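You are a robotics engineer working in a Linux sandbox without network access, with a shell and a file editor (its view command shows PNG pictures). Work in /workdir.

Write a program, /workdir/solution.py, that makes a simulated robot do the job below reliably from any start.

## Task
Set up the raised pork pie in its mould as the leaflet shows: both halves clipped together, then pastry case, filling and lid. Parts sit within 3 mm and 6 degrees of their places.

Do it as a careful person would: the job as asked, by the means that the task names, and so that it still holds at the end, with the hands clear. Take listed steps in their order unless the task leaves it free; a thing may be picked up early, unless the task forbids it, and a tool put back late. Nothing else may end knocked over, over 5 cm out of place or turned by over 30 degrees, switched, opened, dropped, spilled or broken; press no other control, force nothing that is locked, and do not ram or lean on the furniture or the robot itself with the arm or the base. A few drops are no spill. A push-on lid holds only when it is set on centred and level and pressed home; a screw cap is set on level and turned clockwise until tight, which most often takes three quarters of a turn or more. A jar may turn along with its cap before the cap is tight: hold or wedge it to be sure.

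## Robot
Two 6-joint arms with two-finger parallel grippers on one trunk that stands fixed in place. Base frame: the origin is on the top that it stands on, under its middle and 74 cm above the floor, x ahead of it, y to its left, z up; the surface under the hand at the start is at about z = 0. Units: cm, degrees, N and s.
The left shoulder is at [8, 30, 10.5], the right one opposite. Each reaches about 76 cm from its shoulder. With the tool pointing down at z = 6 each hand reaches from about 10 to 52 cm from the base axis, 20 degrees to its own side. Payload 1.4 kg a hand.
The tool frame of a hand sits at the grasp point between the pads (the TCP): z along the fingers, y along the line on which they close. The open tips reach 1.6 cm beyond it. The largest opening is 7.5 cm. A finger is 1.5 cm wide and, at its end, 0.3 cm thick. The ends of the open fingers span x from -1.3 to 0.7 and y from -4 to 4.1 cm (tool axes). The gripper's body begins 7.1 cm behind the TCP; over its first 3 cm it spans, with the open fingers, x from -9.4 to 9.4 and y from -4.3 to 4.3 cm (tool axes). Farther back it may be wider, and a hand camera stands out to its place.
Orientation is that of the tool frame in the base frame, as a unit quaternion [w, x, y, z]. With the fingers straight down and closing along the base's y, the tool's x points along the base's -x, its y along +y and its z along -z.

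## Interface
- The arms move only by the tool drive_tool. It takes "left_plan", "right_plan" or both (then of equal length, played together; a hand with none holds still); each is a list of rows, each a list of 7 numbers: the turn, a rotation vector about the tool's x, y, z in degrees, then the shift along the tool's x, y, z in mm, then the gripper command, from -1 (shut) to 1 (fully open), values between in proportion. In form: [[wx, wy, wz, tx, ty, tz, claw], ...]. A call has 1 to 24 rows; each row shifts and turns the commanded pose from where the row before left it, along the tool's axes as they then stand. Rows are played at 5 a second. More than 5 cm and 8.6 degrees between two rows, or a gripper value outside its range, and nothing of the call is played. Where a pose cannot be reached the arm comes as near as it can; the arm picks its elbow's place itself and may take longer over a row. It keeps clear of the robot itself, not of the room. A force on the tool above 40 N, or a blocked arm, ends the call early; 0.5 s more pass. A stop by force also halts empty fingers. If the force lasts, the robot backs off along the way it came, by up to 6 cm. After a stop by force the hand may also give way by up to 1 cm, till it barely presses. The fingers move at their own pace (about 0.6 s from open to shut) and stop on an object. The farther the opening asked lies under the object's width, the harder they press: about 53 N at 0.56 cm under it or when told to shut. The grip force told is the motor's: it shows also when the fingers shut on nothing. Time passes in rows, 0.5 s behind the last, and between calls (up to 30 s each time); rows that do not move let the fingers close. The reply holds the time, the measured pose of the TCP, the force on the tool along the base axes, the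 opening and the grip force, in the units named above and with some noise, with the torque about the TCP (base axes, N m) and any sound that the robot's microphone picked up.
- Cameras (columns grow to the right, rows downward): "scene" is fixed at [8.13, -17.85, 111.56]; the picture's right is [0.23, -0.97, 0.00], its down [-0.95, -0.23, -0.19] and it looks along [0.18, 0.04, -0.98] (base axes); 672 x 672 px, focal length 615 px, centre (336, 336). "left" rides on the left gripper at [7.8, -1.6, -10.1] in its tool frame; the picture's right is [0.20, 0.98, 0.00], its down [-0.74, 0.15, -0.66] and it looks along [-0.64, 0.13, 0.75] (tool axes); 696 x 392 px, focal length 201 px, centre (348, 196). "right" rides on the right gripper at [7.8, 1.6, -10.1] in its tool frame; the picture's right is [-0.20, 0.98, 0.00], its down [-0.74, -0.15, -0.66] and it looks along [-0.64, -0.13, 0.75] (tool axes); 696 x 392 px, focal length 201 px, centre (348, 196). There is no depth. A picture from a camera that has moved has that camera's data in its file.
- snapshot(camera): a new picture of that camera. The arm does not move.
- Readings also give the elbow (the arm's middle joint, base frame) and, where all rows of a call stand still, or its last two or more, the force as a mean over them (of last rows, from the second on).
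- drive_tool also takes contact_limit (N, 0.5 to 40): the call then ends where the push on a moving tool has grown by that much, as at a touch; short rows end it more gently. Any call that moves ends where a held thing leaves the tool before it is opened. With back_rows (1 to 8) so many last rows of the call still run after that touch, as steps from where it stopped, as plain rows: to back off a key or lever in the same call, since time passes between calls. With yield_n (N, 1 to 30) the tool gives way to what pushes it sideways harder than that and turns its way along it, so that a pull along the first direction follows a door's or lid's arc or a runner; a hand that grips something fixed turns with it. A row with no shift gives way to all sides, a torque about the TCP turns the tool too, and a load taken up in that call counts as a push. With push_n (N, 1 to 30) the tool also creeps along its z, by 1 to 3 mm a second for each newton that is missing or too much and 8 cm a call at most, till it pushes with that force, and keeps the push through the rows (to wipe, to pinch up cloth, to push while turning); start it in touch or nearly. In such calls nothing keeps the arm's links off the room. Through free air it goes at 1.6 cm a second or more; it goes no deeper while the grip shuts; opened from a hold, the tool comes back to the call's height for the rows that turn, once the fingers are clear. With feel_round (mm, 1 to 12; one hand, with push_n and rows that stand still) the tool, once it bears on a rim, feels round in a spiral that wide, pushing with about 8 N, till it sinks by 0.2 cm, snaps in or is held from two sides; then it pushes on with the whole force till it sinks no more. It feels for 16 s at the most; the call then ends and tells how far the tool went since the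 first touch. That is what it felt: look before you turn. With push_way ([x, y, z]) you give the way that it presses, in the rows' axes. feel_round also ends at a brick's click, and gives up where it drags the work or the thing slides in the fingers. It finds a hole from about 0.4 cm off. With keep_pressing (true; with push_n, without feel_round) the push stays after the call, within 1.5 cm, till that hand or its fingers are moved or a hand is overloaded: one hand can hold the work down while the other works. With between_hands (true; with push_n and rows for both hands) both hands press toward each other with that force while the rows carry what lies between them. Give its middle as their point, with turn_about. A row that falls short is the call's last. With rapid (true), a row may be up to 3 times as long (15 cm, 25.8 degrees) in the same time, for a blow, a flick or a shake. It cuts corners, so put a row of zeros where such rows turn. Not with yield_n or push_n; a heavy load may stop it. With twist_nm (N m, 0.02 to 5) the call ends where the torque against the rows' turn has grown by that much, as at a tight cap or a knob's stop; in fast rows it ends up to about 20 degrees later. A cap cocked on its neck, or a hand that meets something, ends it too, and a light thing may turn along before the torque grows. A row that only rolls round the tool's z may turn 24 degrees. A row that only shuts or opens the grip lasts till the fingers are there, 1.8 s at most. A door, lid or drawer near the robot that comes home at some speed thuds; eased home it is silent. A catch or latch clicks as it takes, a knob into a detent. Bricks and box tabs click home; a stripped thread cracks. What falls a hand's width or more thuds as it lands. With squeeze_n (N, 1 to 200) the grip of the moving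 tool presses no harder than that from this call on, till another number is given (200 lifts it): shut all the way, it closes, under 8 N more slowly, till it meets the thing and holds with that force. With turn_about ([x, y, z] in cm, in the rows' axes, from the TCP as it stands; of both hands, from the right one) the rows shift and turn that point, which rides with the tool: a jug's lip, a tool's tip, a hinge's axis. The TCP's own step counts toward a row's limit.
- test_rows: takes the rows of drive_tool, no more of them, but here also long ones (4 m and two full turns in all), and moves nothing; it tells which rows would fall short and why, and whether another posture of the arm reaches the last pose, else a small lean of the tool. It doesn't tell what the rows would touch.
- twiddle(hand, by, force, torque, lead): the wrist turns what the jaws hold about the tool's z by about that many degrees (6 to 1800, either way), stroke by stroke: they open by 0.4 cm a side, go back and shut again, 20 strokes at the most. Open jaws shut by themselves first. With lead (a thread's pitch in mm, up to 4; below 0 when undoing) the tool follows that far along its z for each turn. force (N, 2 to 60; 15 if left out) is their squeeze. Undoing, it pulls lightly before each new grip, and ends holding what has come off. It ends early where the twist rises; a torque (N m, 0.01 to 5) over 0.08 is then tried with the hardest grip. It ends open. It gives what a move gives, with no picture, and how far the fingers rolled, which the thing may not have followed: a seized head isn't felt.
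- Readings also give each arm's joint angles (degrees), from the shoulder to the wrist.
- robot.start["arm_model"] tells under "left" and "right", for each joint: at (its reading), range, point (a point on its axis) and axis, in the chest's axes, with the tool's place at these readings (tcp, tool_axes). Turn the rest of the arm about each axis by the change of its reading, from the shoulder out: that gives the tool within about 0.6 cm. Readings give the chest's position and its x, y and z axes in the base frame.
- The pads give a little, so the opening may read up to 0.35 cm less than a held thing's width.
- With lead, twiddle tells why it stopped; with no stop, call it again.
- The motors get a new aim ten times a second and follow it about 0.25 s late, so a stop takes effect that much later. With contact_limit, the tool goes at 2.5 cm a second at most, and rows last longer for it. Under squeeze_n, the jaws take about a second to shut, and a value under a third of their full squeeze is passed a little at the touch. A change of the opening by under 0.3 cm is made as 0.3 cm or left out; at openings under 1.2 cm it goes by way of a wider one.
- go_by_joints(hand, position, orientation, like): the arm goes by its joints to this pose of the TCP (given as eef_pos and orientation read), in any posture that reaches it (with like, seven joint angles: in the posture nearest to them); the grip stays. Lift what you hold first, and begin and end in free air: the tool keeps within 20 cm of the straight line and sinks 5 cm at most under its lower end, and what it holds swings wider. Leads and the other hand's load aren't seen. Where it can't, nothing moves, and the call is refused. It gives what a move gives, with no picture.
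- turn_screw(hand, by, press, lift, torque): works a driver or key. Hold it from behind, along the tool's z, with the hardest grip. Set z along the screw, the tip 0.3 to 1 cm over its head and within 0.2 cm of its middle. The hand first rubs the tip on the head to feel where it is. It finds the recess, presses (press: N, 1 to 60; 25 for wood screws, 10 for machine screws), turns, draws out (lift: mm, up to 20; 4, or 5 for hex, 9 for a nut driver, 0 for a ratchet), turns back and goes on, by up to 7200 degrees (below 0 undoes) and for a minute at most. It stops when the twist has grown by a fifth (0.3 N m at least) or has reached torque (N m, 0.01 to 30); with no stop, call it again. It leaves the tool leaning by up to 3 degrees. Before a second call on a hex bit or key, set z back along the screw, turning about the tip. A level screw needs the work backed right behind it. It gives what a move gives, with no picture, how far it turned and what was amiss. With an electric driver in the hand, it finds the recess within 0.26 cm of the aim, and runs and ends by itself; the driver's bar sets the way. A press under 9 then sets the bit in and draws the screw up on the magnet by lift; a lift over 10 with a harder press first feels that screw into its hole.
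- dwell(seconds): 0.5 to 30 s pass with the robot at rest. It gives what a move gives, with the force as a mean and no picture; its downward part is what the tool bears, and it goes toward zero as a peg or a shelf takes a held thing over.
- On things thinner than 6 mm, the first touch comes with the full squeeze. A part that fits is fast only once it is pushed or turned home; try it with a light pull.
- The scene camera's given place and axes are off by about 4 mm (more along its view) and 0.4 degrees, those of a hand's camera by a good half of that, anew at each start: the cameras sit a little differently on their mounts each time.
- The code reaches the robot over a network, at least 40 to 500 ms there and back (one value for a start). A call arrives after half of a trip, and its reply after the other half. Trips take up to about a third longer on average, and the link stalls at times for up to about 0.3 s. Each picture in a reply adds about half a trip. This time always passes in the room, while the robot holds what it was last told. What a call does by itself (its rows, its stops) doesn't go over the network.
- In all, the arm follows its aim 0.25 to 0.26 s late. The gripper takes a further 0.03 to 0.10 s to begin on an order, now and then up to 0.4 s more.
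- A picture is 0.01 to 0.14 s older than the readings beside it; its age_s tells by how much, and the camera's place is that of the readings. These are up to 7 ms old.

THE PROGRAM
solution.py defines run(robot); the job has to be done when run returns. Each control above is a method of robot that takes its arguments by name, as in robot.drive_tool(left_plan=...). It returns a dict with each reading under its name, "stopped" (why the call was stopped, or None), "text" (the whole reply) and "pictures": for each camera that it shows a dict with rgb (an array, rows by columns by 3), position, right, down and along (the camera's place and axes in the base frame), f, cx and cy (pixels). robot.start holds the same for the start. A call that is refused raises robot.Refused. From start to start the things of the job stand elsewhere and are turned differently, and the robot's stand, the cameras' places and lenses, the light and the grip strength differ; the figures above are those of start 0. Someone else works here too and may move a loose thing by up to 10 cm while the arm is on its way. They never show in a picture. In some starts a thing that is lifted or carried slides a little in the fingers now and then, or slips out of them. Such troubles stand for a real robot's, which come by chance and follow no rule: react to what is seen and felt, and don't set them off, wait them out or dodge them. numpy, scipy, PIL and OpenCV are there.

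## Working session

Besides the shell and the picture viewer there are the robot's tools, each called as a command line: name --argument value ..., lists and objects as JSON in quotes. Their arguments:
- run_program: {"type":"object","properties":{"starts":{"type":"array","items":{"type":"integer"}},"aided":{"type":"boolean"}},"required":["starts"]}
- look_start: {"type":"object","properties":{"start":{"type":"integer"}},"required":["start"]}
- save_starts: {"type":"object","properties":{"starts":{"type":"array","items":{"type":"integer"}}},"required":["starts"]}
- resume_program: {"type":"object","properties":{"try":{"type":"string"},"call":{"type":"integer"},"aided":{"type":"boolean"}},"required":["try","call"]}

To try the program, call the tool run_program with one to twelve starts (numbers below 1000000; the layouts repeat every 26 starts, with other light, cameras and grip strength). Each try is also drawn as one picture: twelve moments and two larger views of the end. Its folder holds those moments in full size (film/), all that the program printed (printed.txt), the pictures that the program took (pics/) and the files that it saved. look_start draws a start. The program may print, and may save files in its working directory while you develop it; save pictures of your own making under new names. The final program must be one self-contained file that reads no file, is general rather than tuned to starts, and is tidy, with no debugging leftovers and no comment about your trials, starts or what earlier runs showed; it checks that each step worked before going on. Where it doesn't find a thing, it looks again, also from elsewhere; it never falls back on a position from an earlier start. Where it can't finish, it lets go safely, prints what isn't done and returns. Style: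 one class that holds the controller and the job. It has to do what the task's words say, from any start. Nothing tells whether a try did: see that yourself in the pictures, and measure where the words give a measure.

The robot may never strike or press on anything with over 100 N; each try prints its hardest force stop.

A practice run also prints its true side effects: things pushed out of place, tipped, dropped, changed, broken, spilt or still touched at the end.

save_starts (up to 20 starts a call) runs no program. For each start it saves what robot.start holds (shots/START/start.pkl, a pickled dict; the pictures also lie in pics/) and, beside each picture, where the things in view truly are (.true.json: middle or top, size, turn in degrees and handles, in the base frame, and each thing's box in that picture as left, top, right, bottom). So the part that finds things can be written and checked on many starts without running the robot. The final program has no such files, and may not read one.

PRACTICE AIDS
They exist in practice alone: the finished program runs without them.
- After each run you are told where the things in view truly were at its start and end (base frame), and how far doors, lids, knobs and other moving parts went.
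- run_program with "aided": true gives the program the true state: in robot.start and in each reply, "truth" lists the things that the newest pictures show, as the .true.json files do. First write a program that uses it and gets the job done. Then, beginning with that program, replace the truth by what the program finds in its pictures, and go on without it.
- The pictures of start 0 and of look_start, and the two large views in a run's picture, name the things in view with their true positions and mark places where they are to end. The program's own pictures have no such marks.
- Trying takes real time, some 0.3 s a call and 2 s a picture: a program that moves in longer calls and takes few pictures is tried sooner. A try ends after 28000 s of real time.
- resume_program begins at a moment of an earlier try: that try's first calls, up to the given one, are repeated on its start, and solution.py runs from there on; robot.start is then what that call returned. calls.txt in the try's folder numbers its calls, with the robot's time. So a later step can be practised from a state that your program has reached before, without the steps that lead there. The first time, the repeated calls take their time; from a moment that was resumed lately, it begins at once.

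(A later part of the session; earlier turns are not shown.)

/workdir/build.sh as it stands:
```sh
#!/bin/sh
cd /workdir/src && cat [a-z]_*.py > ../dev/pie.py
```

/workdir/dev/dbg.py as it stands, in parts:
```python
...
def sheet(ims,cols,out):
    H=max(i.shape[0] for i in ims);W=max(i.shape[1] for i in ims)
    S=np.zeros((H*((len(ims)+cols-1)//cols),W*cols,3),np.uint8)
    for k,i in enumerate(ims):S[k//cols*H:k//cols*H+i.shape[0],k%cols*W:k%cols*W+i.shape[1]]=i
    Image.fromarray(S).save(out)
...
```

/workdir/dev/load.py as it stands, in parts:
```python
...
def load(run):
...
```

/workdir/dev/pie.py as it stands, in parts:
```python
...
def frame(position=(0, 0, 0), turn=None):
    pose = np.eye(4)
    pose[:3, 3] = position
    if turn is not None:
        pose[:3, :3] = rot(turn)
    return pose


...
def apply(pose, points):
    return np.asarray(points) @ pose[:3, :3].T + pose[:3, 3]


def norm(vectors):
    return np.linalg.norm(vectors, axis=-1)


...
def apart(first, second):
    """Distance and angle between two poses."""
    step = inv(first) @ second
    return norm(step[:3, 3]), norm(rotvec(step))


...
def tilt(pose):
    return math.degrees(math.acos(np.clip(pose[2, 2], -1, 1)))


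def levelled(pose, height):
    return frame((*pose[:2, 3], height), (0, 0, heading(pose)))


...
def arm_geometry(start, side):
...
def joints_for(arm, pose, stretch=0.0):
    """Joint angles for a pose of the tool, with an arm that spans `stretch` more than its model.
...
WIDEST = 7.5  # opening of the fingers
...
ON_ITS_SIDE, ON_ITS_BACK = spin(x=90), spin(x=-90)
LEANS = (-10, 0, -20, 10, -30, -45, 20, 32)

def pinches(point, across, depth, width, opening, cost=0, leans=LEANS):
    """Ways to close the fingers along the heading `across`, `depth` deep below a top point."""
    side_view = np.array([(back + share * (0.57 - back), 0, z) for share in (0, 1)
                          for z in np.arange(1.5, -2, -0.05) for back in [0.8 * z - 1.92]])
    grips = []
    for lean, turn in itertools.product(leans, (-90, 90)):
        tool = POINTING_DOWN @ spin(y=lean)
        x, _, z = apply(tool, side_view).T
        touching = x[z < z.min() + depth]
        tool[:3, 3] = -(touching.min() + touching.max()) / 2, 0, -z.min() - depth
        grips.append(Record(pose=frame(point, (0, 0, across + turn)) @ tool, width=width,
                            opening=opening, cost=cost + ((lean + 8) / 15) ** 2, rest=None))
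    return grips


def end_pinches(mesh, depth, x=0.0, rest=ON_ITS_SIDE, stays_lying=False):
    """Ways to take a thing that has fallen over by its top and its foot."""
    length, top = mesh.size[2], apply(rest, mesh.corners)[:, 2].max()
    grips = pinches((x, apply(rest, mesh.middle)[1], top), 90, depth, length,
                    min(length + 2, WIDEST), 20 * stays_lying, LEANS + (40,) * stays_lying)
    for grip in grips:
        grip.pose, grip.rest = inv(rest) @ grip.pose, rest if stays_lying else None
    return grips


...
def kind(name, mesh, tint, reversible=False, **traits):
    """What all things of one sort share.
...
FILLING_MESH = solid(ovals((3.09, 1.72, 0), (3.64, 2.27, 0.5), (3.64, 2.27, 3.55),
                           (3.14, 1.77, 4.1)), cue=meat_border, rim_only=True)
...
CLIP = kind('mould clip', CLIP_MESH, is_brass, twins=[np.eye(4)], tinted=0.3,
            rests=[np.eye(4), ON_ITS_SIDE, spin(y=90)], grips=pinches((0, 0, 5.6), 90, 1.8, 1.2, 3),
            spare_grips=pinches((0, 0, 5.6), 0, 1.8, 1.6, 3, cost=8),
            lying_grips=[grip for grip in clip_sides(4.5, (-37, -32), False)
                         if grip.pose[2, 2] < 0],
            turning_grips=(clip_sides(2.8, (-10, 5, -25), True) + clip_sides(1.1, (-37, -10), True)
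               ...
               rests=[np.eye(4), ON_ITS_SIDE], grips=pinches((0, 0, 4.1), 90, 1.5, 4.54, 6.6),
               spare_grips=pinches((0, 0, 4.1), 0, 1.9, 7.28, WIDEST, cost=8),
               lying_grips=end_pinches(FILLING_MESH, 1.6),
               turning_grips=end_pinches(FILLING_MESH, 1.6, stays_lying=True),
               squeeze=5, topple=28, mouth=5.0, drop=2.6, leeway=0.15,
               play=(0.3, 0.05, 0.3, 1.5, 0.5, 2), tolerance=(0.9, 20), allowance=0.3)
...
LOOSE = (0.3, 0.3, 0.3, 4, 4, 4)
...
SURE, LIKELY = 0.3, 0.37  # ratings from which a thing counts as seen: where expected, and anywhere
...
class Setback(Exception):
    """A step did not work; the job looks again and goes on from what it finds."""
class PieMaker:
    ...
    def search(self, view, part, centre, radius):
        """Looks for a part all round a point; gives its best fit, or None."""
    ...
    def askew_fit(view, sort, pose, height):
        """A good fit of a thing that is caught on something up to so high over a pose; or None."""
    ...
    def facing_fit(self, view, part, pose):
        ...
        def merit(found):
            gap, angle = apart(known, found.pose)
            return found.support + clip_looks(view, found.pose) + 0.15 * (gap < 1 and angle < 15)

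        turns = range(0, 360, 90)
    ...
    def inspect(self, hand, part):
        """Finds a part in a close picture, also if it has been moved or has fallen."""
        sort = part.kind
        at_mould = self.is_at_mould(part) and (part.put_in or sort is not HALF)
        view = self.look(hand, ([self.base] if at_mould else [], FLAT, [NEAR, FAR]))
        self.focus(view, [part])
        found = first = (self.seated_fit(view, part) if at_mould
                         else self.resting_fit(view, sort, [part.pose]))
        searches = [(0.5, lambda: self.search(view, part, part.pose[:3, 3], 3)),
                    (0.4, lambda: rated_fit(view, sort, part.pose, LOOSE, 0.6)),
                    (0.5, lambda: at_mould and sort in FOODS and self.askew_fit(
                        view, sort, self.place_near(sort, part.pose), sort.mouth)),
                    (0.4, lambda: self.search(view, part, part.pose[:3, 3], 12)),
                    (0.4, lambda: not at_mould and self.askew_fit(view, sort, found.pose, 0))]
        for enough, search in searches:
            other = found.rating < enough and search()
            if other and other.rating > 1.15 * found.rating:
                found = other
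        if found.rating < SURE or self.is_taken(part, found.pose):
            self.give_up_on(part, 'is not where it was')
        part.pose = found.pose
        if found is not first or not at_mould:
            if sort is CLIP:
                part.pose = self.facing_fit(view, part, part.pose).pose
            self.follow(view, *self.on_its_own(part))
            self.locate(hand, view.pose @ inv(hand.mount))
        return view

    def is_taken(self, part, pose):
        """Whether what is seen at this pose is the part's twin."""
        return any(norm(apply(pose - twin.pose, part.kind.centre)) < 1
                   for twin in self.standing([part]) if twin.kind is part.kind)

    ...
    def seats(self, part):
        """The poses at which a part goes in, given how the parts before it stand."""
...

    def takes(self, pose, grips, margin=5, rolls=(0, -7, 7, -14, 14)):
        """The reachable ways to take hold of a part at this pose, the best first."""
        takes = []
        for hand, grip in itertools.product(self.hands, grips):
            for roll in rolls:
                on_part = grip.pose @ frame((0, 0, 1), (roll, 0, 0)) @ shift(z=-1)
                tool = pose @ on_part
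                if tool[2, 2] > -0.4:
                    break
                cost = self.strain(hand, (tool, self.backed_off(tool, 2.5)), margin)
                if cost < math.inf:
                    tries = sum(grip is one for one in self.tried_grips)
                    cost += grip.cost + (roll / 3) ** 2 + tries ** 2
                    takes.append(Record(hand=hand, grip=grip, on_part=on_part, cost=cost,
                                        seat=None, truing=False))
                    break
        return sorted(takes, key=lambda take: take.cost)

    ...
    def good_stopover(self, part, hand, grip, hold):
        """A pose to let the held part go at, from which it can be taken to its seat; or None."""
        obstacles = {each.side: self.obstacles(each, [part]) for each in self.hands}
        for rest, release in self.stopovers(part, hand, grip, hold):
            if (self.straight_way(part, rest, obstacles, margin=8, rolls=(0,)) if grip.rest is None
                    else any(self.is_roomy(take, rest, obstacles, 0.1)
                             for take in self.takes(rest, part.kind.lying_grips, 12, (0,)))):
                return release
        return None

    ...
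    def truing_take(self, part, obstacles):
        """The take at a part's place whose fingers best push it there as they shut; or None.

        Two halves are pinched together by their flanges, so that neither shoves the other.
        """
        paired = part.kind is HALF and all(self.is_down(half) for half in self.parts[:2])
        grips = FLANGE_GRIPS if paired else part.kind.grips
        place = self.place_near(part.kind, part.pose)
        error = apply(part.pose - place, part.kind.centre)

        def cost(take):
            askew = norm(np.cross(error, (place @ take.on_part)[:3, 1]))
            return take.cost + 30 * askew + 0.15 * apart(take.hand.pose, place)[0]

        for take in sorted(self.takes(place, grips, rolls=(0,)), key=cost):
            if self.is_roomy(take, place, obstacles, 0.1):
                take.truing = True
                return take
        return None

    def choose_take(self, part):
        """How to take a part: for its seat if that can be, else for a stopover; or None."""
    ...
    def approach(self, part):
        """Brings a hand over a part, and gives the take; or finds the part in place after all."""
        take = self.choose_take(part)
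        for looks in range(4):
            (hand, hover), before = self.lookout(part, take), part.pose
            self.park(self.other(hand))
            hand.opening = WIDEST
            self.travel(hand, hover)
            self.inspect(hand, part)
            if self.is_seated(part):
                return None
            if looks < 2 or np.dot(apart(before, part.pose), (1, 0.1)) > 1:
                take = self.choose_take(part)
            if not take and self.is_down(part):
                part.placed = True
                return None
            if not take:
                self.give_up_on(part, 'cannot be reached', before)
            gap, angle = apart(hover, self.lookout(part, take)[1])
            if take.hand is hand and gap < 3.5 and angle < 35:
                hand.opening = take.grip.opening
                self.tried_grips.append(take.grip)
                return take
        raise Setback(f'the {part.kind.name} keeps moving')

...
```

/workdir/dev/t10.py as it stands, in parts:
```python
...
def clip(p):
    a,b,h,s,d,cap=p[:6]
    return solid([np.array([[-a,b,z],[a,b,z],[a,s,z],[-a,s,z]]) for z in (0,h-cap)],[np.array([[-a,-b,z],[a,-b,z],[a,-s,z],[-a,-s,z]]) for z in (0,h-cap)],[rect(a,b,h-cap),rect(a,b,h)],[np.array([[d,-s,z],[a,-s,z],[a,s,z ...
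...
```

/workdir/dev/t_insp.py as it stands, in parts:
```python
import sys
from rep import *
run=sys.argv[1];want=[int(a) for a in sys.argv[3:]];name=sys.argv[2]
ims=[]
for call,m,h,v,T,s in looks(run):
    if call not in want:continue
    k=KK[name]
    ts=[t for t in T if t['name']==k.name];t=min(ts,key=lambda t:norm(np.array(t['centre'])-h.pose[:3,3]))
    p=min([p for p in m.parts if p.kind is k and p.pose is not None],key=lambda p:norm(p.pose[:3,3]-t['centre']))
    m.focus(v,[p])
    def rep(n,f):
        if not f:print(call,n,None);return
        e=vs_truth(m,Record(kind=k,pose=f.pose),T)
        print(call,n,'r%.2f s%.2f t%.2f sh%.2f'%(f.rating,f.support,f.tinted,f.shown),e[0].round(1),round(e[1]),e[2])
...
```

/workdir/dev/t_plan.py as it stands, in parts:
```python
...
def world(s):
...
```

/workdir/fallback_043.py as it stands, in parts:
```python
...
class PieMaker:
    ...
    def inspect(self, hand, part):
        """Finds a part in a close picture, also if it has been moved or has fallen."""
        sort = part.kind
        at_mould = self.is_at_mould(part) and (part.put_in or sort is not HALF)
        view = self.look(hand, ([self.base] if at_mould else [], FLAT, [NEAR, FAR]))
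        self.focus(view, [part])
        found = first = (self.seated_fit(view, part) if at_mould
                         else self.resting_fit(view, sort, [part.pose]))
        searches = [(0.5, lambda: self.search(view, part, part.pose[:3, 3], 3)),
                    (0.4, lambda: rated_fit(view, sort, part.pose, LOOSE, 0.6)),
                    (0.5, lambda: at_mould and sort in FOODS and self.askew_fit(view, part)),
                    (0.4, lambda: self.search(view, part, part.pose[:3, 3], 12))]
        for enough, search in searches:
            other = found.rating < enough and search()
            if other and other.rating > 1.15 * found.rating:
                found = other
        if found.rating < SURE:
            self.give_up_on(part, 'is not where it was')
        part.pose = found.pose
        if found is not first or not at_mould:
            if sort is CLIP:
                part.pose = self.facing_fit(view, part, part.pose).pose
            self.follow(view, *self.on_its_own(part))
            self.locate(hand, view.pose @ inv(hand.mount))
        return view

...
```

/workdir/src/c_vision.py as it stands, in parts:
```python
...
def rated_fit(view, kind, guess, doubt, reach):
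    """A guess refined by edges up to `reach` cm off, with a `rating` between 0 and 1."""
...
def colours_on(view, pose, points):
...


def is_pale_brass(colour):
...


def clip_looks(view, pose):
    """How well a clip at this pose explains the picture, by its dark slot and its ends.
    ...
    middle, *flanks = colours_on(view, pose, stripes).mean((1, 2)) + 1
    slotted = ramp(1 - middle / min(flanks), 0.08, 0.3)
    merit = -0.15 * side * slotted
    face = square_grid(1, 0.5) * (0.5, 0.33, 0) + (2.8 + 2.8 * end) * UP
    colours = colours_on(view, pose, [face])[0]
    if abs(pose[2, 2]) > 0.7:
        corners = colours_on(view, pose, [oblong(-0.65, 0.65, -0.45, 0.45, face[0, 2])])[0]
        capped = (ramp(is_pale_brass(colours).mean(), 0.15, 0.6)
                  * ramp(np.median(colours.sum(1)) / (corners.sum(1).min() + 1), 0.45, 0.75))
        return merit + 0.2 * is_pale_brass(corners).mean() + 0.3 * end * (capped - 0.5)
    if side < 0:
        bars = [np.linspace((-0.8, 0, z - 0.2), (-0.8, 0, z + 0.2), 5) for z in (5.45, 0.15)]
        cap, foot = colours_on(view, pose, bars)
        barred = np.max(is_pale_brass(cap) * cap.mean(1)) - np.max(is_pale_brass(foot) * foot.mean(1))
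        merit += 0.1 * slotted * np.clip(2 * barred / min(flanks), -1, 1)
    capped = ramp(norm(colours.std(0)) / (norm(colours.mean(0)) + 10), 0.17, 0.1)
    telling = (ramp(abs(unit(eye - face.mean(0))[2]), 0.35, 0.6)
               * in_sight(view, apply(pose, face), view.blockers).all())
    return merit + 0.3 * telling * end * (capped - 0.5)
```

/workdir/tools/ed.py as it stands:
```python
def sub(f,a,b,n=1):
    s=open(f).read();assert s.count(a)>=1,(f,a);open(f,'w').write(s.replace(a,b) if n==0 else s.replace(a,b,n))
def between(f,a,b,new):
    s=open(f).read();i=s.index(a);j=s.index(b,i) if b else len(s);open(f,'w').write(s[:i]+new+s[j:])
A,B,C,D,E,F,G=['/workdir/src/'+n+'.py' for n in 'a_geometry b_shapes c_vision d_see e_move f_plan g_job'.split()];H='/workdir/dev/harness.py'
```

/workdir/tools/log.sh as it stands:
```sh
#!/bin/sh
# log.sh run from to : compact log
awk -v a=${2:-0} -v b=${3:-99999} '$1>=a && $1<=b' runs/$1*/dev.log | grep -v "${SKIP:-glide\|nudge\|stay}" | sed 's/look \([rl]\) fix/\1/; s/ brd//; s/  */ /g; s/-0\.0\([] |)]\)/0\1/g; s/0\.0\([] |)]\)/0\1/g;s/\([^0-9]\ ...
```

```bash
cd /workdir && PYTHONPATH=tools python3 - <<'E'
from ed import *
sub(C,"0.45, 0.75))","0.5, 0.8))")
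sub(C,'''        cap, foot = colours_on(view, pose, bars)
        barred = np.max(is_pale_brass(cap) * cap.mean(1)) - np.max(is_pale_brass(foot) * foot.mean(1))
        merit += 0.1 * slotted * np.clip(2 * barred / min(flanks), -1, 1)
''','''        bars = colours_on(view, pose, bars)
        cap, foot = (is_pale_brass(bars) * bars.mean(2)).max(1)
        merit += 0.1 * slotted * np.clip(2 * (cap - foot) / min(flanks), -1, 1)
''')
sub(D,'''            gap, angle = apart(known, found.pose)
            return found.support + clip_looks(view, found.pose) + 0.15 * (gap < 1 and angle < 15)
''','''            as_known = (norm(apply(known - found.pose, CLIP.mesh.middle)) < 1
                        and known[:3, 0] @ found.pose[:3, 0] > 0.965)
            return found.support + clip_looks(view, found.pose) + 0.15 * as_known
''')
sub(D,'''                    (0.4, lambda: rated_fit(view, sort, part.pose, LOOSE, 0.6)),
''','''                    (0.4, lambda: at_mould and rated_fit(view, sort, part.pose, LOOSE, 0.6)),
''')
sub(D,'''                    (0.4, lambda: self.search(view, part, part.pose[:3, 3], 12)),
                    (0.4, lambda: not at_mould and self.askew_fit(view, sort, found.pose, 0))]
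''','''                    (0.4, lambda: self.search(view, part, part.pose[:3, 3], 12))]
''')
sub(D,'''        if found.rating < SURE or self.is_taken(part, found.pose):
''','''        caught = found.rating < 0.4 and not at_mould and self.askew_fit(view, sort, found.pose, 0)
        if caught and caught.agreement.sum() > 1.3 * found.agreement.sum() * found.tinted:
            found = caught
        if (found.rating < SURE and not caught) or self.is_taken(part, found.pose):
''')
sub(G,'''        raise Setback(f'the {part.kind.name} keeps moving')''','''        self.tried_grips.append(take.grip)
        raise Setback(f'the {part.kind.name} keeps moving')''')
E
./build.sh; tools/log.sh 097_start276 235 330 | cut -c1-200; cat dev/t_plan.py dev/t_fall.py
```

```text
236 r .06 .87 held .48 at [-.01 .19 1.79|.4 -.7 1.1] e(0 -.1 0 0 1/1) Fz-1.4 base .59/.5[-.07 -.02 .3] base .59/.5[-.07 -.02 .3] half .46/.4[-.06 .02 2.3] half .23/.3[-.04 .05 180]
238 r .04 .87 held .47 at [-.04 .01 1.78|.5 -.6 .1] e(0 -.1 0 0 1/1) Fz-.6 base .59/.5[-.11 -.03 .2] base .59/.5[-.11 -.03 .2] half .48/.4[-.04 .03 2.3] half .23/.3[-.04 .05 180]
239 fingers 7.2 -> 7.16 0 N
241 r .08 .87 base .72/.5[-.01 -.03 0] e(0 0 -.1 -0 0/0)
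241 inspect case .54 [-.12 -.05 2.19|-.1 0 -.3] e(0 0 0 -0 0/0)
241 unmoved clip s.65 [6.48 -.05 .30|0 0 -1.1]
241 unmoved clip s.48 [-6.18 -.06 .30|0 .2 -179.9]
241 SEATED case True s.64 .11 .3 [-.10 -.03 .70|0 0 -.3] TRUE hal(.1 -.15 0 0/0) hal(0 -.05 0 0/0) cli(-.05 -.1 0 0/0) cli(-.05 -.1 0 0/0) cas(-.1 0 0 0/0)
245 stock filling off [1. 1. .] 13 (26, 23)
245 take filling right 21.0 [.12 .17 3.66|-40.6 -30.1 -87.5] aside [-49. 51. 54. 48. -31. -15.]
248 !! SYNC [ .02 -.23 .99 -.33 .09 .08] None
249 r .19 .47
249 inspect filling .24 [28.39 12.41 1.56|38.5 2.9 156.0] e(-.5 .1 .3 7 27/23)
249 take filling right 15.7 [-.00 .18 3.66|-35.2 -35.2 -84.9] aside [-52. 53. 53. 48. -38. -12.]
251 r .37 .46 filling .52/1.0[28.48 12.11 160.4] e(-.7 0 .3 9 27/23)
253 r .07 .52 filling .47/1.0[28.46 12.16 158.3] e(-.7 0 .3 7 27/23)
257 r .07 .51 filling .51/1.0[28.48 12.15 157.5] e(-.8 0 .3 6 27/23)
260 r .08 .47 filling .53/1.0[28.47 12.20 157.1] e(-.7 0 .3 6 26/23)
262 r .30 .83 filling .22/.9[28.47 12.20 157.1] e(-.7 .6 .4 11 26/20)
262 SETBACK the pork filling is not where it was 
267 stock filling off [-. 1. .] 16 (26, 21)
267 take filling right 16.4 [-.00 .18 3.66|-35.2 -35.2 -84.9] aside [-52. 50. 57. 45. -37. -11.]
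271 r .19 .56
271 inspect filling .33 [29.06 12.77 1.02|27.5 5.0 140.8] e(-.2 .1 -.1 0 21/21)
271 take filling right 15.8 [-.00 .18 3.66|-35.2 -35.2 -84.9] aside [-48. 45. 66. 36. -20. 3.]
273 r .08 .85 filling .05/1.0[29.06 12.77 141.1] e(-3.1 1.9 .6 0 21/90)
273 SETBACK the pork filling is not where it was 
278 stock filling off [ 1. 1. -.] -9 (0, 90)
278 take filling NONE
282 r .11 .78
282 inspect filling .38 [30.23 14.49 2.27|40.2 102.2 102.2] e(.2 .1 0 -4 90/90)
282 take filling NONE
282 SETBACK the pork filling cannot be reached 
287 stock filling MISSING
287 HUNT filling
290 stock filling MISSING
291 r .17 .86
294 stock filling MISSING
295 r .07 .88
298 stock filling MISSING
299 r .65 .74
306 stock filling MISSING
307 l .22 .73
310 stock filling MISSING
311 l .00 .00
314 stock filling MISSING
315 l 2.17 .84
315 SETBACK the pork filling is not in sight 
320 stock filling off [ 1. 1. -.] -9 (0, 90)
320 take filling NONE
324 r .03 .78
324 inspect filling .38 [30.12 14.05 2.64|48.5 107.3 105.6] e(-.2 .3 .2 -2 94/90)
324 take filling NONE
324 SETBACK the pork filling cannot be reached 
329 stock filling MISSING
329 HUNT filling
import sys,pickle,json,time,glob
from dbg import *
class Fake:
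    def __init__(s,st):s.start=st;s.n=0
    class Refused(Exception):pass
    def test_rows(s,**k):
        s.n+=1;(key,rows),=k.items();h=[h for h in s.m.hands if h.side in key][0];T=tool_at(h.arm,h.aim)
        for r in rows:T=T@frame(np.array(r[3:6])/10,r[:3])
        return dict(text='short' if self_gap(h.arm,T)<0 else 'ok')
def truth_pose(kind,t,board):
    R=spin(z=t['yaw']);c=np.array(t['centre']);mid=kind.mesh.middle.copy()
    if kind is LID:mid[2]=1.4
    if t['tilt']>55: R=R@spin(x=90)
    elif t['tilt']>3:
        l=apply(inv(board),c);d=np.array([np.sign(l[0]),0,0]) if abs(l[0])-28>abs(l[1])-14 else np.array([0,np.sign(l[1]),0]);d=board[:3,:3]@d
        R=frame(turn=np.cross([0,0,1],d)*t['tilt'])@R
    return frame(c)@R@frame(-mid)
def world(s):
    st=pickle.load(open(f'../shots/{s}/start.pkl','rb'));th=json.load(open(f'../shots/{s}/pics/000_scene.true.json'))['things']
    m=PieMaker(Fake(st));m.robot.m=m;lid=[t for t in th if 'lid' in t['name']][0]['centre'];m.board=frame((lid[0]+.5,lid[1]+20,0),(0,0,-90));m.base.pose=m.board@shift(z=1.5)
    for p in m.parts:
        t=sorted((t for t in th if t['name']==p.kind.name),key=lambda t:t['centre'][1]*(p.kind is CLIP))[0];th.remove(t);p.pose=truth_pose(p.kind,t,m.board)
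        if 3<t['tilt']<55:
            c=[m.at_rest(p.kind,frame((dx,dy,0))@p.pose) for dx in(-.3,0,.3) for dy in(-.3,0,.3)];p.pose=min(c,key=lambda q:abs(tilt(q)-t['tilt']))
    for h in m.hands:
        b=math.copysign(100,h.arm.foot[1]);h.pose=frame(h.arm.foot,(0,0,b))@shift(x=27,z=6)@POINTING_DOWN;h.aim=h.read=joints_for(h.arm,h.pose)
    return m
if __name__=='__main__':
  for s in map(int,sys.argv[1:]):
    m=world(s);out=[];t=time.time()
    for p in m.parts:
        for k in range(3):
            w=m.choose_take(p)
            if not w:out.append(p.kind.name.split()[1]+' FAIL');p.pose=m.seats(p)[0];break
            out.append(f"{p.kind.name.split()[1]}:{w.hand.side[0]}{w.cost:.0f}"+('*' if w.seat is None else '/%.0f'%apart(p.pose,w.seat)[0] if p.kind is CLIP else ''))
            if w.seat is not None:p.pose=w.seat;break
            q=m.good_stopover(p,w.hand,w.grip,inv(w.grip.pose));out[-1]+='%.0f'%apart(p.pose,q)[0];p.pose=levelled(q,1.5) if w.grip.rest is None else q;p.left_at,p.fell=p.pose,None
        p.placed=True
    print(s,'%.0fs'%(time.time()-t),'asks',m.robot.n,*out,flush=True)
"""t_fall.py index layouts.. : plans for parts that fell at random beside their way to the seat"""
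from t_plan import *
rng=np.random.default_rng(1);idx=int(sys.argv[1]);bad=n=0
for s in map(int,sys.argv[2:]):
    m=world(s);out=[];t=time.time()
    for p in m.parts[:idx]:p.pose=min(m.seats(p),key=lambda q:apart(q,p.pose)[0]);p.placed=True
    p=m.parts[idx];K=p.kind;a=apply(p.pose,K.centre);b=min(m.seats(p),key=lambda q:apart(q,p.pose)[0])[:3,3]
    for k in range(4):
        while True:
            c=a+rng.uniform(0,.9)*(b-a)+rng.normal(0,2.5,3);R=K.rests[rng.integers(len(K.rests))]
            if K is CLIP:R=R@spin(z=180*rng.integers(2))
            P=m.at_rest(K,frame(c,(0,0,rng.uniform(0,360)))@R@frame(-K.centre))
            O=m.obstacles(m.hands[0],[p]);O=O[O[:,2]>2.3]
            if box_gap(K.mesh.corners.min(0,keepdims=True),K.mesh.corners.max(0,keepdims=True),apply(inv(P),O))>.1:break
        p.pose=P;o='';p.left_at=p.fell=None;n+=1
        for i in range(5):
            w=m.choose_take(p)
            if not w:o+='FAIL'+str(apply(inv(m.board),apply(p.pose,K.centre)).round())+'t%d'%tilt(p.pose);bad+=1;break
            o+=w.hand.side[0]+('S' if w.seat is not None else 't' if w.grip.rest is not None else 'u')
            if w.seat is not None:break
            q=m.good_stopover(p,w.hand,w.grip,inv(w.grip.pose));p.pose=levelled(q,1.5) if w.grip.rest is None else q;p.left_at,p.fell=p.pose,None
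        out.append(o)
    print(s,'%.0fs'%(time.time()-t),*out,flush=True)
print('failed',bad,'of',n)
```

```bash
cd /workdir && SKIP=stay tools/log.sh 097_start276 243 275 | cut -c1-200; cat dev/t_cmd.py; cd dev; python3 t_cmd.py 097_start276 right 245 274
```

```text
243 glide r 2 [-11. -51. 16.] miss [-.13 -.06 .19]
245 stock filling off [1. 1. .] 13 (26, 23)
245 take filling right 21.0 [.12 .17 3.66|-40.6 -30.1 -87.5] aside [-49. 51. 54. 48. -31. -15.]
247 glide r 2 [ 47. -68. 10.] miss [ .01 -.27 .52]
248 !! SYNC [ .02 -.23 .99 -.33 .09 .08] None
249 r .19 .47
249 inspect filling .24 [28.39 12.41 1.56|38.5 2.9 156.0] e(-.5 .1 .3 7 27/23)
249 take filling right 15.7 [-.00 .18 3.66|-35.2 -35.2 -84.9] aside [-52. 53. 53. 48. -38. -12.]
250 glide r 1 [ 46. -67. 8.] miss [ .08 .01 -.47]
251 r .37 .46 filling .52/1.0[28.48 12.11 160.4] e(-.7 0 .3 9 27/23)
252 glide r 1 [ 46. -68. 8.] miss [.06 .01 .36]
253 r .07 .52 filling .47/1.0[28.46 12.16 158.3] e(-.7 0 .3 7 27/23)
254 nudge J2 .00(+1.20) J3 .00(-1.67) J4 .35(+.65) J5 1.01(-.89) J6 2.20(-.28)
255 nudge J2 .00(-.27) J3 .00(+1.85) J4 .49(-1.16) J5 .80(+.01)
256 nudge J2 -.76(+.52) J3 .00(-.54) J4 .00(+.58) J5 -.20(+.29)
257 r .07 .51 filling .51/1.0[28.48 12.15 157.5] e(-.8 0 .3 6 27/23)
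258 nudge J2 .00(+.16) J3 .00(-1.33) J4 -.53(+.60) J6 1.90(+.08)
259 nudge J2 .00(+.48) J3 .58(-1.18) J4 .00(+.86)
260 r .08 .47 filling .53/1.0[28.47 12.20 157.1] e(-.7 0 .3 6 26/23)
261 glide r 1 [ 47. -66. 5.] miss [-.21 .28 -1.12]
262 r .30 .83 filling .22/.9[28.47 12.20 157.1] e(-.7 .6 .4 11 26/20)
262 SETBACK the pork filling is not where it was 
263 glide r 1 [ 46. -68. 7.] miss [.05 .07 .49]
265 glide r 3 [-11. -51. 16.] miss [ .1 .03 -.24]
267 stock filling off [-. 1. .] 16 (26, 21)
267 take filling right 16.4 [-.00 .18 3.66|-35.2 -35.2 -84.9] aside [-52. 50. 57. 45. -37. -11.]
269 glide r 3 [ 46. -69. 10.] miss [-.22 -.17 -.08]
271 r .19 .56
271 inspect filling .33 [29.06 12.77 1.02|27.5 5.0 140.8] e(-.2 .1 -.1 0 21/21)
271 take filling right 15.8 [-.00 .18 3.66|-35.2 -35.2 -84.9] aside [-48. 45. 66. 36. -20. 3.]
272 glide r 1 [ 47. -67. 7.] miss [-.32 .21 -1.33]
273 r .08 .85 filling .05/1.0[29.06 12.77 141.1] e(-3.1 1.9 .6 0 21/90)
273 SETBACK the pork filling is not where it was 
274 glide r 1 [ 45. -68. 10.] miss [ .06 -.23 .77]
import sys,pickle,glob
from pie import *
np.set_printoptions(precision=2,suppress=True,linewidth=200)
d=glob.glob('../runs/'+sys.argv[1]+'*')[0];side=sys.argv[2];a,b=int(sys.argv[3]),int(sys.argv[4])
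start,calls=pickle.load(open(d+'/calls.pkl','rb'))
arm=arm_geometry(start,side)
def P(r):
    T=frame(r[side+'_eef_pos']);T[:3,:3]=Rotation.from_quat(np.roll(r[side+'_orientation'],-1)).as_matrix();return T
T=P(start)
for i,(n,k,r) in enumerate(calls,1):
    if n!='drive_tool' or side+'_plan' not in k:continue
    lo=99
    for row in k[side+'_plan']:
        T=T@frame(np.array(row[3:6])/10,row[:3]);lo=min(lo,slack(arm,T))
    if a<=i<=b:print(i,len(k[side+'_plan']),'cmd',joints_for(arm,T).round(1),'read-cmd',joints_for(arm,P(r))-joints_for(arm,T),'slack %.1f'%lo,r['stopped'],'%.1f'%r['clock'])
    if a<=i<=b and len(sys.argv)>5:print(r['text'][:1500])
246 24 cmd [-56.7  46.3  45.5  56.6 -30.1 -18.7] read-cmd [-0.32  0.1  -1.14  0.85  0.59  0.23] slack 5.1 None 636.0
247 14 cmd [-51.9  52.9  38.8  58.1 -31.5 -19.1] read-cmd [-0.19 -0.03 -1.38  0.64  0.12 -0.13] slack 10.5 None 639.6
250 14 cmd [-53.8  54.1  45.2  53.5 -37.7 -15.6] read-cmd [ 0.25 -0.12 -0.16 -0.15  0.59 -0.02] slack 12.2 None 647.0
252 14 cmd [-54.1  57.7  37.1  59.2 -38.6 -19.1] read-cmd [ 0.28 -0.98  0.97 -0.87  0.71  0.43] slack 8.9 None 651.2
254 10 cmd [-54.1  57.7  37.1  58.9 -37.2 -16.9] read-cmd [ 0.29  0.22 -0.7   0.41 -0.56  0.13] slack 9.1 None 654.8
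255 10 cmd [-54.1  57.7  37.1  59.6 -36.7 -16.9] read-cmd [ 0.21 -0.05  1.15 -0.95 -0.28  0.19] slack 9.1 None 657.6
256 10 cmd [-54.1  57.6  37.1  59.6 -36.9 -16.9] read-cmd [ 0.19 -0.2   0.62 -0.37  0.    0.1 ] slack 9.1 None 660.5
258 10 cmd [-54.1  57.6  37.1  58.9 -36.9 -15.1] read-cmd [ 0.17 -0.04 -0.71  0.36 -0.08  0.29] slack 9.1 None 663.9
259 11 cmd [-54.1  57.6  37.5  58.9 -36.9 -15.1] read-cmd [ 0.2   0.44 -1.62  1.22  0.02  0.25] slack 7.4 None 667.0
261 22 cmd [-52.4  49.   60.8  40.9 -35.8 -13.1] read-cmd [-0.24  0.87 -0.11 -0.08 -0.75  0.01] slack 10.1 None 672.8
263 17 cmd [-54.5  52.5  47.2  52.8 -37.1 -15.3] read-cmd [ 0.39 -1.28  1.55 -1.3   0.68  0.63] slack 18.9 None 677.6
264 24 cmd [-88.9  28.3  67.3  66.3 -21.3 -11. ] read-cmd [ 0.44  0.55 -0.02 -0.6  -0.25  0.01] slack 13.5 None 683.2
265 22 cmd [-130.7   10.8   84.5   84.3    0.1   -2.4] read-cmd [ 0.12 -0.72  0.64 -0.47 -0.16 -0.2 ] slack 3.5 None 688.5
268 24 cmd [-73.1  37.6  58.5  57.7 -29.9 -14.9] read-cmd [-0.14 -0.78  0.59  0.16  0.74  0.57] slack 4.7 None 696.0
269 19 cmd [-55.1  52.7  42.3  54.7 -37.3 -16.3] read-cmd [-0.08 -0.64 -0.03 -0.    0.4   0.08] slack 14.0 None 700.6
272 20 cmd [-50.   43.3  62.4  39.9 -20.4  -1.3] read-cmd [-0.14  0.67  0.5   0.03 -0.18 -0.05] slack 15.6 None 709.4
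274 16 cmd [-51.7  45.2  51.5  50.2 -21.5  -3.1] read-cmd [ 0.15 -0.61  0.2  -0.31  0.47  0.36] slack 23.2 None 714.0
```

```bash
cd /workdir && python3 - <<'E'
import sys;sys.path.insert(0,'dev')
from dbg import *
ims=[cv2.resize(cv2.imread(f'runs/097_start276/ov/{k}.jpg')[...,::-1],(696,392),interpolation=cv2.INTER_AREA) for k in (249,251,260,262,271,273)]
sheet(ims,2,'/tmp/o.png')
E
```

```text
(no output)
```

View /tmp/o.png

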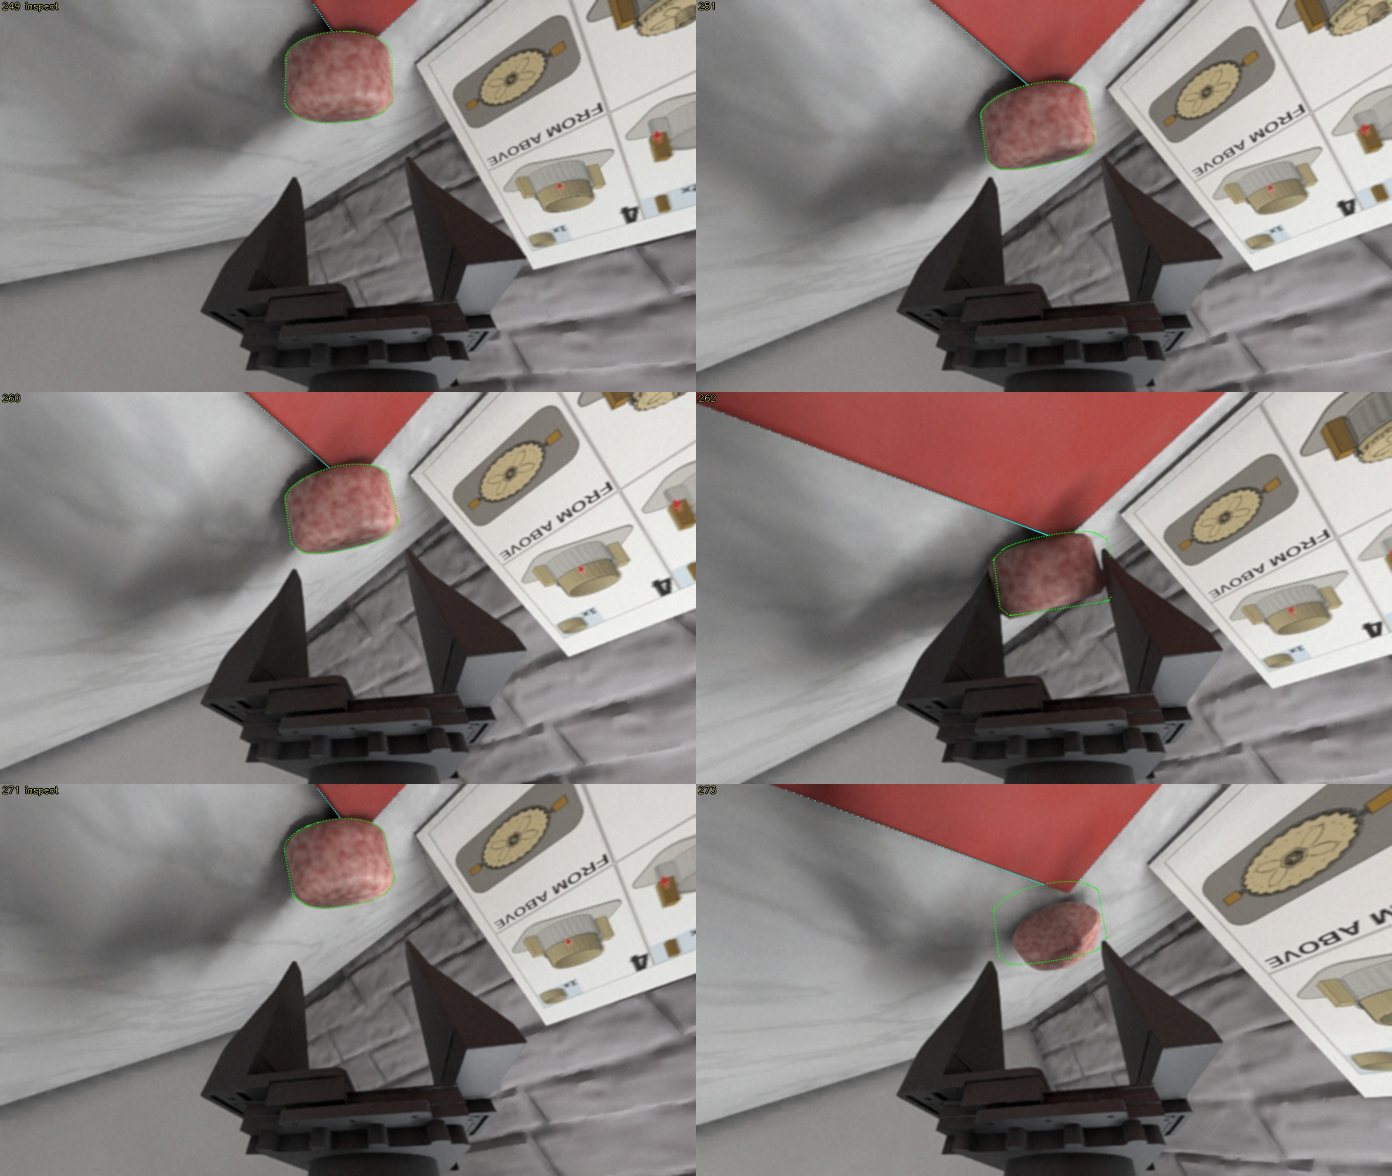

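```bash
cd /workdir/dev && cat > t_osc.py <<'E'
import sys,pickle,glob
from pie import *
np.set_printoptions(precision=2,suppress=True,linewidth=200)
R=[]
for d in glob.glob('../runs/097*/calls.pkl')+glob.glob('../runs/071*/calls.pkl'):
  start,calls=pickle.load(open(d,'rb'))
  for side in('left','right'):
    arm=arm_geometry(start,side)
    def P(r):
        T=frame(r[side+'_eef_pos']);T[:3,:3]=Rotation.from_quat(np.roll(r[side+'_orientation'],-1)).as_matrix();return T
    T=P(start)
    for i,(n,k,r) in enumerate(calls,1):
        if n=='go_by_joints' and k['hand']==side:
            T=frame(k['position']);T[:3,:3]=Rotation.from_quat(np.roll(k['orientation'],-1)).as_matrix()
        if n!='drive_tool' or side+'_plan' not in k:continue
        for row in k[side+'_plan']:T=T@frame(np.array(row[3:6])/10,row[:3])
        if r['stopped']:T=P(r)
        if len(k[side+'_plan'])<24:R.append(np.r_[joints_for(arm,T),joints_for(arm,P(r))-joints_for(arm,T),(P(r)-T)[2,3]])
R=np.array(R)
for a,b in zip((25,40,45,50,55,60,70,80,100,120),(40,45,50,55,60,70,80,100,120,180)):
    q=R[(R[:,2]>=a)&(R[:,2]<b)]
    if len(q):print(a,b,len(q),'mean',q[:,6:].mean(0),'sd',q[:,6:].std(0))
E
python3 t_osc.py; cd ..; cat runs/05[6]*/dev.log runs/048*/dev.log runs/047*/dev.log | grep " take " | grep -v NONE | sed 's/.*\[\([^[]*\)\]$/\1/' | awk '{print int($3/10)*10}' | sort -n | uniq -c
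```

```text
25 40 24 mean [ 0.07  0.03 -0.21  0.12  0.05  0.07  0.06] sd [0.17 0.47 0.91 0.58 0.26 0.16 0.41]
40 45 17 mean [-0.04 -0.07  0.04 -0.09 -0.05  0.04  0.04] sd [0.2  0.66 0.53 0.37 0.18 0.15 0.56]
45 50 19 mean [ 0.06 -0.08  0.19 -0.14  0.16 -0.01 -0.04] sd [0.17 0.59 0.57 0.5  0.33 0.25 0.49]
50 55 14 mean [ 0.1  -0.07 -0.    0.12 -0.17  0.21  0.04] sd [0.08 0.39 0.43 0.34 0.35 0.17 0.26]
55 60 13 mean [-0.07  0.14 -0.05  0.03  0.09  0.06 -0.08] sd [0.12 0.63 0.35 0.32 0.25 0.09 0.52]
60 70 48 mean [-0.08  0.19  0.21  0.15  0.01 -0.09 -0.26] sd [0.14 0.48 0.32 0.28 0.26 0.14 0.35]
70 80 117 mean [-0.02  0.02  0.11  0.12  0.06 -0.02 -0.08] sd [0.14 0.5  0.34 0.3  0.3  0.2  0.33]
80 100 513 mean [-0.    0.02  0.06  0.03 -0.04 -0.02 -0.05] sd [0.17 0.46 0.35 0.34 0.28 0.2  0.25]
100 120 312 mean [-0.03  0.02 -0.1   0.19 -0.04 -0.03  0.03] sd [0.14 0.43 0.38 0.35 0.49 0.22 0.32]
120 180 111 mean [-0.   -0.   -0.1   0.22 -0.08 -0.01  0.03] sd [0.18 0.24 0.26 0.35 0.32 0.27 0.16]
     13 50
     26 60
     65 70
     92 80
     90 90
     99 100
     99 110
    117 120
     62 130
     13 140
```

```bash
cd /workdir/dev && export OMP_NUM_THREADS=1 && cat > t_fill.py <<'E'
from t_plan import *
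for s in map(int,sys.argv[1:]):
    m=world(s);out=[];t=time.time()
    for p in m.parts[:5]:p.pose=min(m.seats(p),key=lambda q:apart(q,p.pose)[0]);p.placed=True
    p=m.parts[5];o=f"{s} at {apply(inv(m.board),apply(p.pose,p.kind.centre)).round(1)} tilt {tilt(p.pose):.0f}:"
    for k in range(4):
        w=m.choose_take(p)
        if not w:o+=' FAIL';break
        tool=p.pose@w.on_part
        o+=f" | {w.hand.side[0]} c{w.cost:.0f} w{w.grip.width:.1f} roll{apart(w.on_part,w.grip.pose)[1]:.0f} J{joints_for(w.hand.arm,tool).round().astype(int)}"
        if w.seat is not None:break
        q=m.good_stopover(p,w.hand,w.grip,inv(w.grip.pose));p.pose=levelled(q,1.5) if w.grip.rest is None else q;p.left_at,p.fell=p.pose,None
    print(o,'%.0fs'%(time.time()-t),flush=True)
E
python3 t_fill.py $(seq 0 25) | sed 's/  */ /g'
```

```text
0 at [ 21.5 -17.3 2.3] tilt 90: | r c1 w4.1 roll0 J[-61 -11 132 50 5 27] | r c12 w4.5 roll0 J[37 18 99 54 -1 -3] 0s
1 at [24. 8.9 3.5] tilt 0: | r c15 w4.5 roll0 J[ 7 3 117 40 0 1] 0s
2 at [ 15.1 -17.5 2.3] tilt 90: | r c30 w4.1 roll0 J[-77 10 127 74 -7 12] | r c1 w4.1 roll0 J[ 44 10 108 60 -10 -76] | r c12 w4.5 roll0 J[ 43 10 109 52 -3 -17] 1s
3 at [30.3 -8.7 2.5] tilt 27: | r c3 w4.5 roll0 J[-61 24 97 70 -30 -53] | r c14 w4.5 roll0 J[-37 -7 126 60 10 83] 0s
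4 at [ 1.6 -10.4 3.5] tilt 0: | r c1 w4.5 roll0 J[ -9 -20 135 58 -8 -50] | r c12 w4.5 roll0 J[ 31 12 105 59 -9 -68] 0s
5 at [25.5 -9.7 3.5] tilt 0: | r c1 w4.5 roll0 J[-69 18 98 59 9 60] | r c14 w4.5 roll0 J[-65 10 108 56 8 55] 0s
6 at [21.5 -9.8 3.5] tilt 0: | r c15 w4.5 roll0 J[ 27 -16 133 54 -18 -61] 0s
7 at [29.3 -8.5 3. ] tilt 25: | r c2 w4.5 roll0 J[-35 -13 137 68 -10 69] | r c14 w4.5 roll0 J[ 22 -35 144 55 -12 -36] 0s
8 at [ 30.5 -10.3 2.5] tilt 28: | r c11 w7.3 roll0 J[-64 32 82 63 -4 6] | r c14 w4.5 roll0 J[-52 7 112 58 9 68] 0s
9 at [ 9.5 -13.8 3.5] tilt 0: | r c1 w4.5 roll0 J[ 60 2 117 52 -5 -32] | r c11 w4.5 roll0 J[ 25 22 93 45 -5 -14] 0s
10 at [20.2 -9.7 3.5] tilt 0: | r c14 w4.5 roll0 J[-54 -11 129 54 6 35] 0s
11 at [ 20.1 -13.3 3.5] tilt 0: | r c3 w4.5 roll0 J[-45 -6 129 67 2 -14] | r c14 w4.5 roll0 J[-46 -17 133 61 10 74] 0s
12 at [ 5.6 -11.1 3.5] tilt 0: | r c1 w4.5 roll0 J[ 10 -22 137 57 -5 -28] | r c12 w4.5 roll0 J[42 25 89 59 7 42] 0s
13 at [ 27.2 -10.2 3.5] tilt 0: | r c1 w4.5 roll0 J[-61 2 118 52 -5 -27] | r c14 w4.5 roll0 J[-54 -8 127 57 9 65] 0s
14 at [ 6.2 -10.1 3.5] tilt 0: | r c11 w4.5 roll0 J[ -9 -16 136 68 -6 35] 0s
15 at [29.8 9.3 2.8] tilt 24: | r c1 w4.5 roll0 J[ -6 26 91 60 -32 -54] | r c14 w4.5 roll0 J[ 17 18 99 45 -8 -22] 0s
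16 at [29.6 13.1 2.9] tilt 24: | r c16 w7.3 roll0 J[-49 54 48 50 -26 -7] | r c12 w4.5 roll0 J[-32 37 71 69 9 68] 0s
17 at [30.2 -8.8 2.8] tilt 19: | r c1 w4.5 roll0 J[-37 -2 126 63 -6 63] | r c14 w4.5 roll0 J[ 1 -23 137 55 -17 -58] 0s
18 at [ 30.4 -10.2 2.7] tilt 20: | r c1 w4.5 roll0 J[-39 -4 128 58 -14 8] | r c14 w4.5 roll0 J[ 1 -23 137 55 -17 -58] 0s
19 at [30.8 -2.3 2.7] tilt 16: | r c1 w4.5 roll0 J[ -9 1 122 59 -6 86] | r c12 w4.5 roll0 J[ 23 29 82 64 -19 -76] 0s
20 at [32.8 12.7 2.3] tilt 90: | r c2 w4.1 roll0 J[-42 41 66 65 -18 -65] | r c13 w4.5 roll0 J[33 25 89 56 -1 -6] 0s
21 at [ 7.4 -9.8 3.5] tilt 0: | r c1 w4.5 roll0 J[ 39 -6 125 54 7 42] | r c8 w4.5 roll0 J[ 39 -10 128 46 -13 -39] 0s
22 at [32.1 -6. 2.3] tilt 90: | r c1 w4.1 roll0 J[-47 14 107 53 -7 -45] | r c14 w4.5 roll0 J[-18 27 85 62 -8 -58] 0s
23 at [ 13.5 -18.8 2.3] tilt 90: | l c2 w4.1 roll0 J[-80 48 55 57 0 -1] | l c12 w4.5 roll0 J[-36 8 111 44 -12 -35] 0s
24 at [ 24.4 -10. 3.5] tilt 0: | r c1 w4.5 roll0 J[-54 12 106 61 -10 -80] | r c14 w4.5 roll0 J[-52 7 111 58 9 68] 0s
25 at [ 13.5 -18.3 2.3] tilt 90: | r c1 w4.1 roll0 J[-74 -13 135 59 0 6] | r c12 w4.5 roll0 J[ 36 3 116 52 -4 -24] 0s
```

```bash
cd /workdir && PYTHONPATH=tools python3 - <<'E'
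from ed import *
sub(B,'''def pinches(point, across, depth, width, opening, cost=0, leans=LEANS):
    """Ways to close the fingers along the heading `across`, `depth` deep below a top point."""
''','''def pinches(point, across, depth, width, opening, cost=0, leans=LEANS, slant=14):
    """Ways to close the fingers along the heading `across`, `depth` deep below a top point.

    Where the arm needs it, they may meet the thing's faces at an angle of up to `slant`.
    """
''')
sub(B,'''        grips.append(Record(pose=frame(point, (0, 0, across + turn)) @ tool, width=width,
                            opening=opening, cost=cost + ((lean + 8) / 15) ** 2, rest=None))
''','''        grips.append(Record(pose=frame(point, (0, 0, across + turn)) @ tool, width=width,
                            opening=opening, depth=depth, slant=slant, rest=None,
                            cost=cost + ((lean + 8) / 15) ** 2))
''')
sub(B,'''def end_pinches(mesh, depth, x=0.0, rest=ON_ITS_SIDE, stays_lying=False):
''','''def end_pinches(mesh, depth, x=0.0, rest=ON_ITS_SIDE, stays_lying=False, slant=14):
''')
sub(B,'''                    min(length + 2, WIDEST), 20 * stays_lying, LEANS + (40,) * stays_lying)
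''','''                    min(length + slant / 7, WIDEST), 20 * stays_lying,
                    LEANS + (40,) * stays_lying, slant)
''')
sub(B,'''               spare_grips=pinches((0, 0, 4.1), 0, 1.9, 7.28, WIDEST, cost=8),
               lying_grips=end_pinches(FILLING_MESH, 1.6),
               turning_grips=end_pinches(FILLING_MESH, 1.6, stays_lying=True),
''','''               spare_grips=(pinches((0, 0, 4.1), 90, 2.8, 4.54, WIDEST, cost=3, slant=35)
                            + pinches((0, 0, 4.1), 0, 1.9, 7.28, WIDEST, cost=40)),
               lying_grips=end_pinches(FILLING_MESH, 1.6),
               turning_grips=(end_pinches(FILLING_MESH, 1.6, stays_lying=True)
                              + end_pinches(FILLING_MESH, 2.6, stays_lying=True, slant=21)),
''')
sub(F,'''    def takes(self, pose, grips, margin=5, rolls=(0, -7, 7, -14, 14)):''','''    def takes(self, pose, grips, margin=5, squarely=False):''')
sub(F,'''            for roll in rolls:
''','''            for roll in [0] if squarely else sorted(range(-grip.slant, grip.slant + 1, 7), key=abs):
''')
sub(F,"(roll / 3) ** 2 + tries","22 * (roll / grip.slant) ** 2 + tries")
sub(F,"margin=8, rolls=(0,)) if grip.rest is None\n                    else any(","margin=8, squarely=True)\n                    if grip.rest is None\n                    else any(")
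sub(F,"part.kind.lying_grips, 12, (0,))","part.kind.lying_grips, 12, True)")
sub(F,"grips, rolls=(0,))","grips, squarely=True)")
E
./build.sh; grep -n "rolls" src/*.py; cd dev; python3 t_fill.py 3 7 8 15 16 17 18 19 2 20 23 | sed 's/  */ /g'
```

```text
3 at [30.3 -8.7 2.5] tilt 27: | r c3 w4.5 roll0 J[-61 24 97 70 -30 -53] | r c14 w4.5 roll0 J[-37 -7 126 60 10 83] 0s
7 at [29.3 -8.5 3. ] tilt 25: | r c2 w4.5 roll0 J[-35 -13 137 68 -10 69] | r c14 w4.5 roll0 J[ 22 -35 144 55 -12 -36] 0s
8 at [ 30.5 -10.3 2.5] tilt 28: | r c11 w4.5 roll14 J[-72 37 82 76 -14 90] | r c14 w4.5 roll0 J[-52 7 112 58 9 68] 0s
15 at [29.8 9.3 2.8] tilt 24: | r c1 w4.5 roll0 J[ -6 26 91 60 -32 -54] | r c14 w4.5 roll0 J[ 17 18 99 45 -8 -22] 0s
16 at [29.6 13.1 2.9] tilt 24: | r c24 w4.5 roll28 J[-41 49 57 51 16 63] | r c12 w4.5 roll0 J[-32 37 71 69 9 68] 0s
17 at [30.2 -8.8 2.8] tilt 19: | r c1 w4.5 roll0 J[-37 -2 126 63 -6 63] | r c14 w4.5 roll0 J[ 1 -23 137 55 -17 -58] 0s
18 at [ 30.4 -10.2 2.7] tilt 20: | r c1 w4.5 roll0 J[-39 -4 128 58 -14 8] | r c14 w4.5 roll0 J[ 1 -23 137 55 -17 -58] 0s
19 at [30.8 -2.3 2.7] tilt 16: | r c1 w4.5 roll0 J[ -9 1 122 59 -6 86] | r c12 w4.5 roll0 J[ 23 29 82 64 -19 -76] 0s
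2 at [ 15.1 -17.5 2.3] tilt 90: | r c30 w4.1 roll0 J[-77 10 127 74 -7 12] | r c1 w4.1 roll0 J[ 44 10 108 60 -10 -76] | r c12 w4.5 roll0 J[ 43 10 109 52 -3 -17] 1s
20 at [32.8 12.7 2.3] tilt 90: | r c2 w4.1 roll0 J[-42 41 66 65 -18 -65] | r c13 w4.5 roll0 J[33 25 89 56 -1 -6] 0s
23 at [ 13.5 -18.8 2.3] tilt 90: | l c2 w4.1 roll0 J[-80 48 55 57 0 -1] | l c12 w4.5 roll0 J[-36 8 111 44 -12 -35] 0s
```

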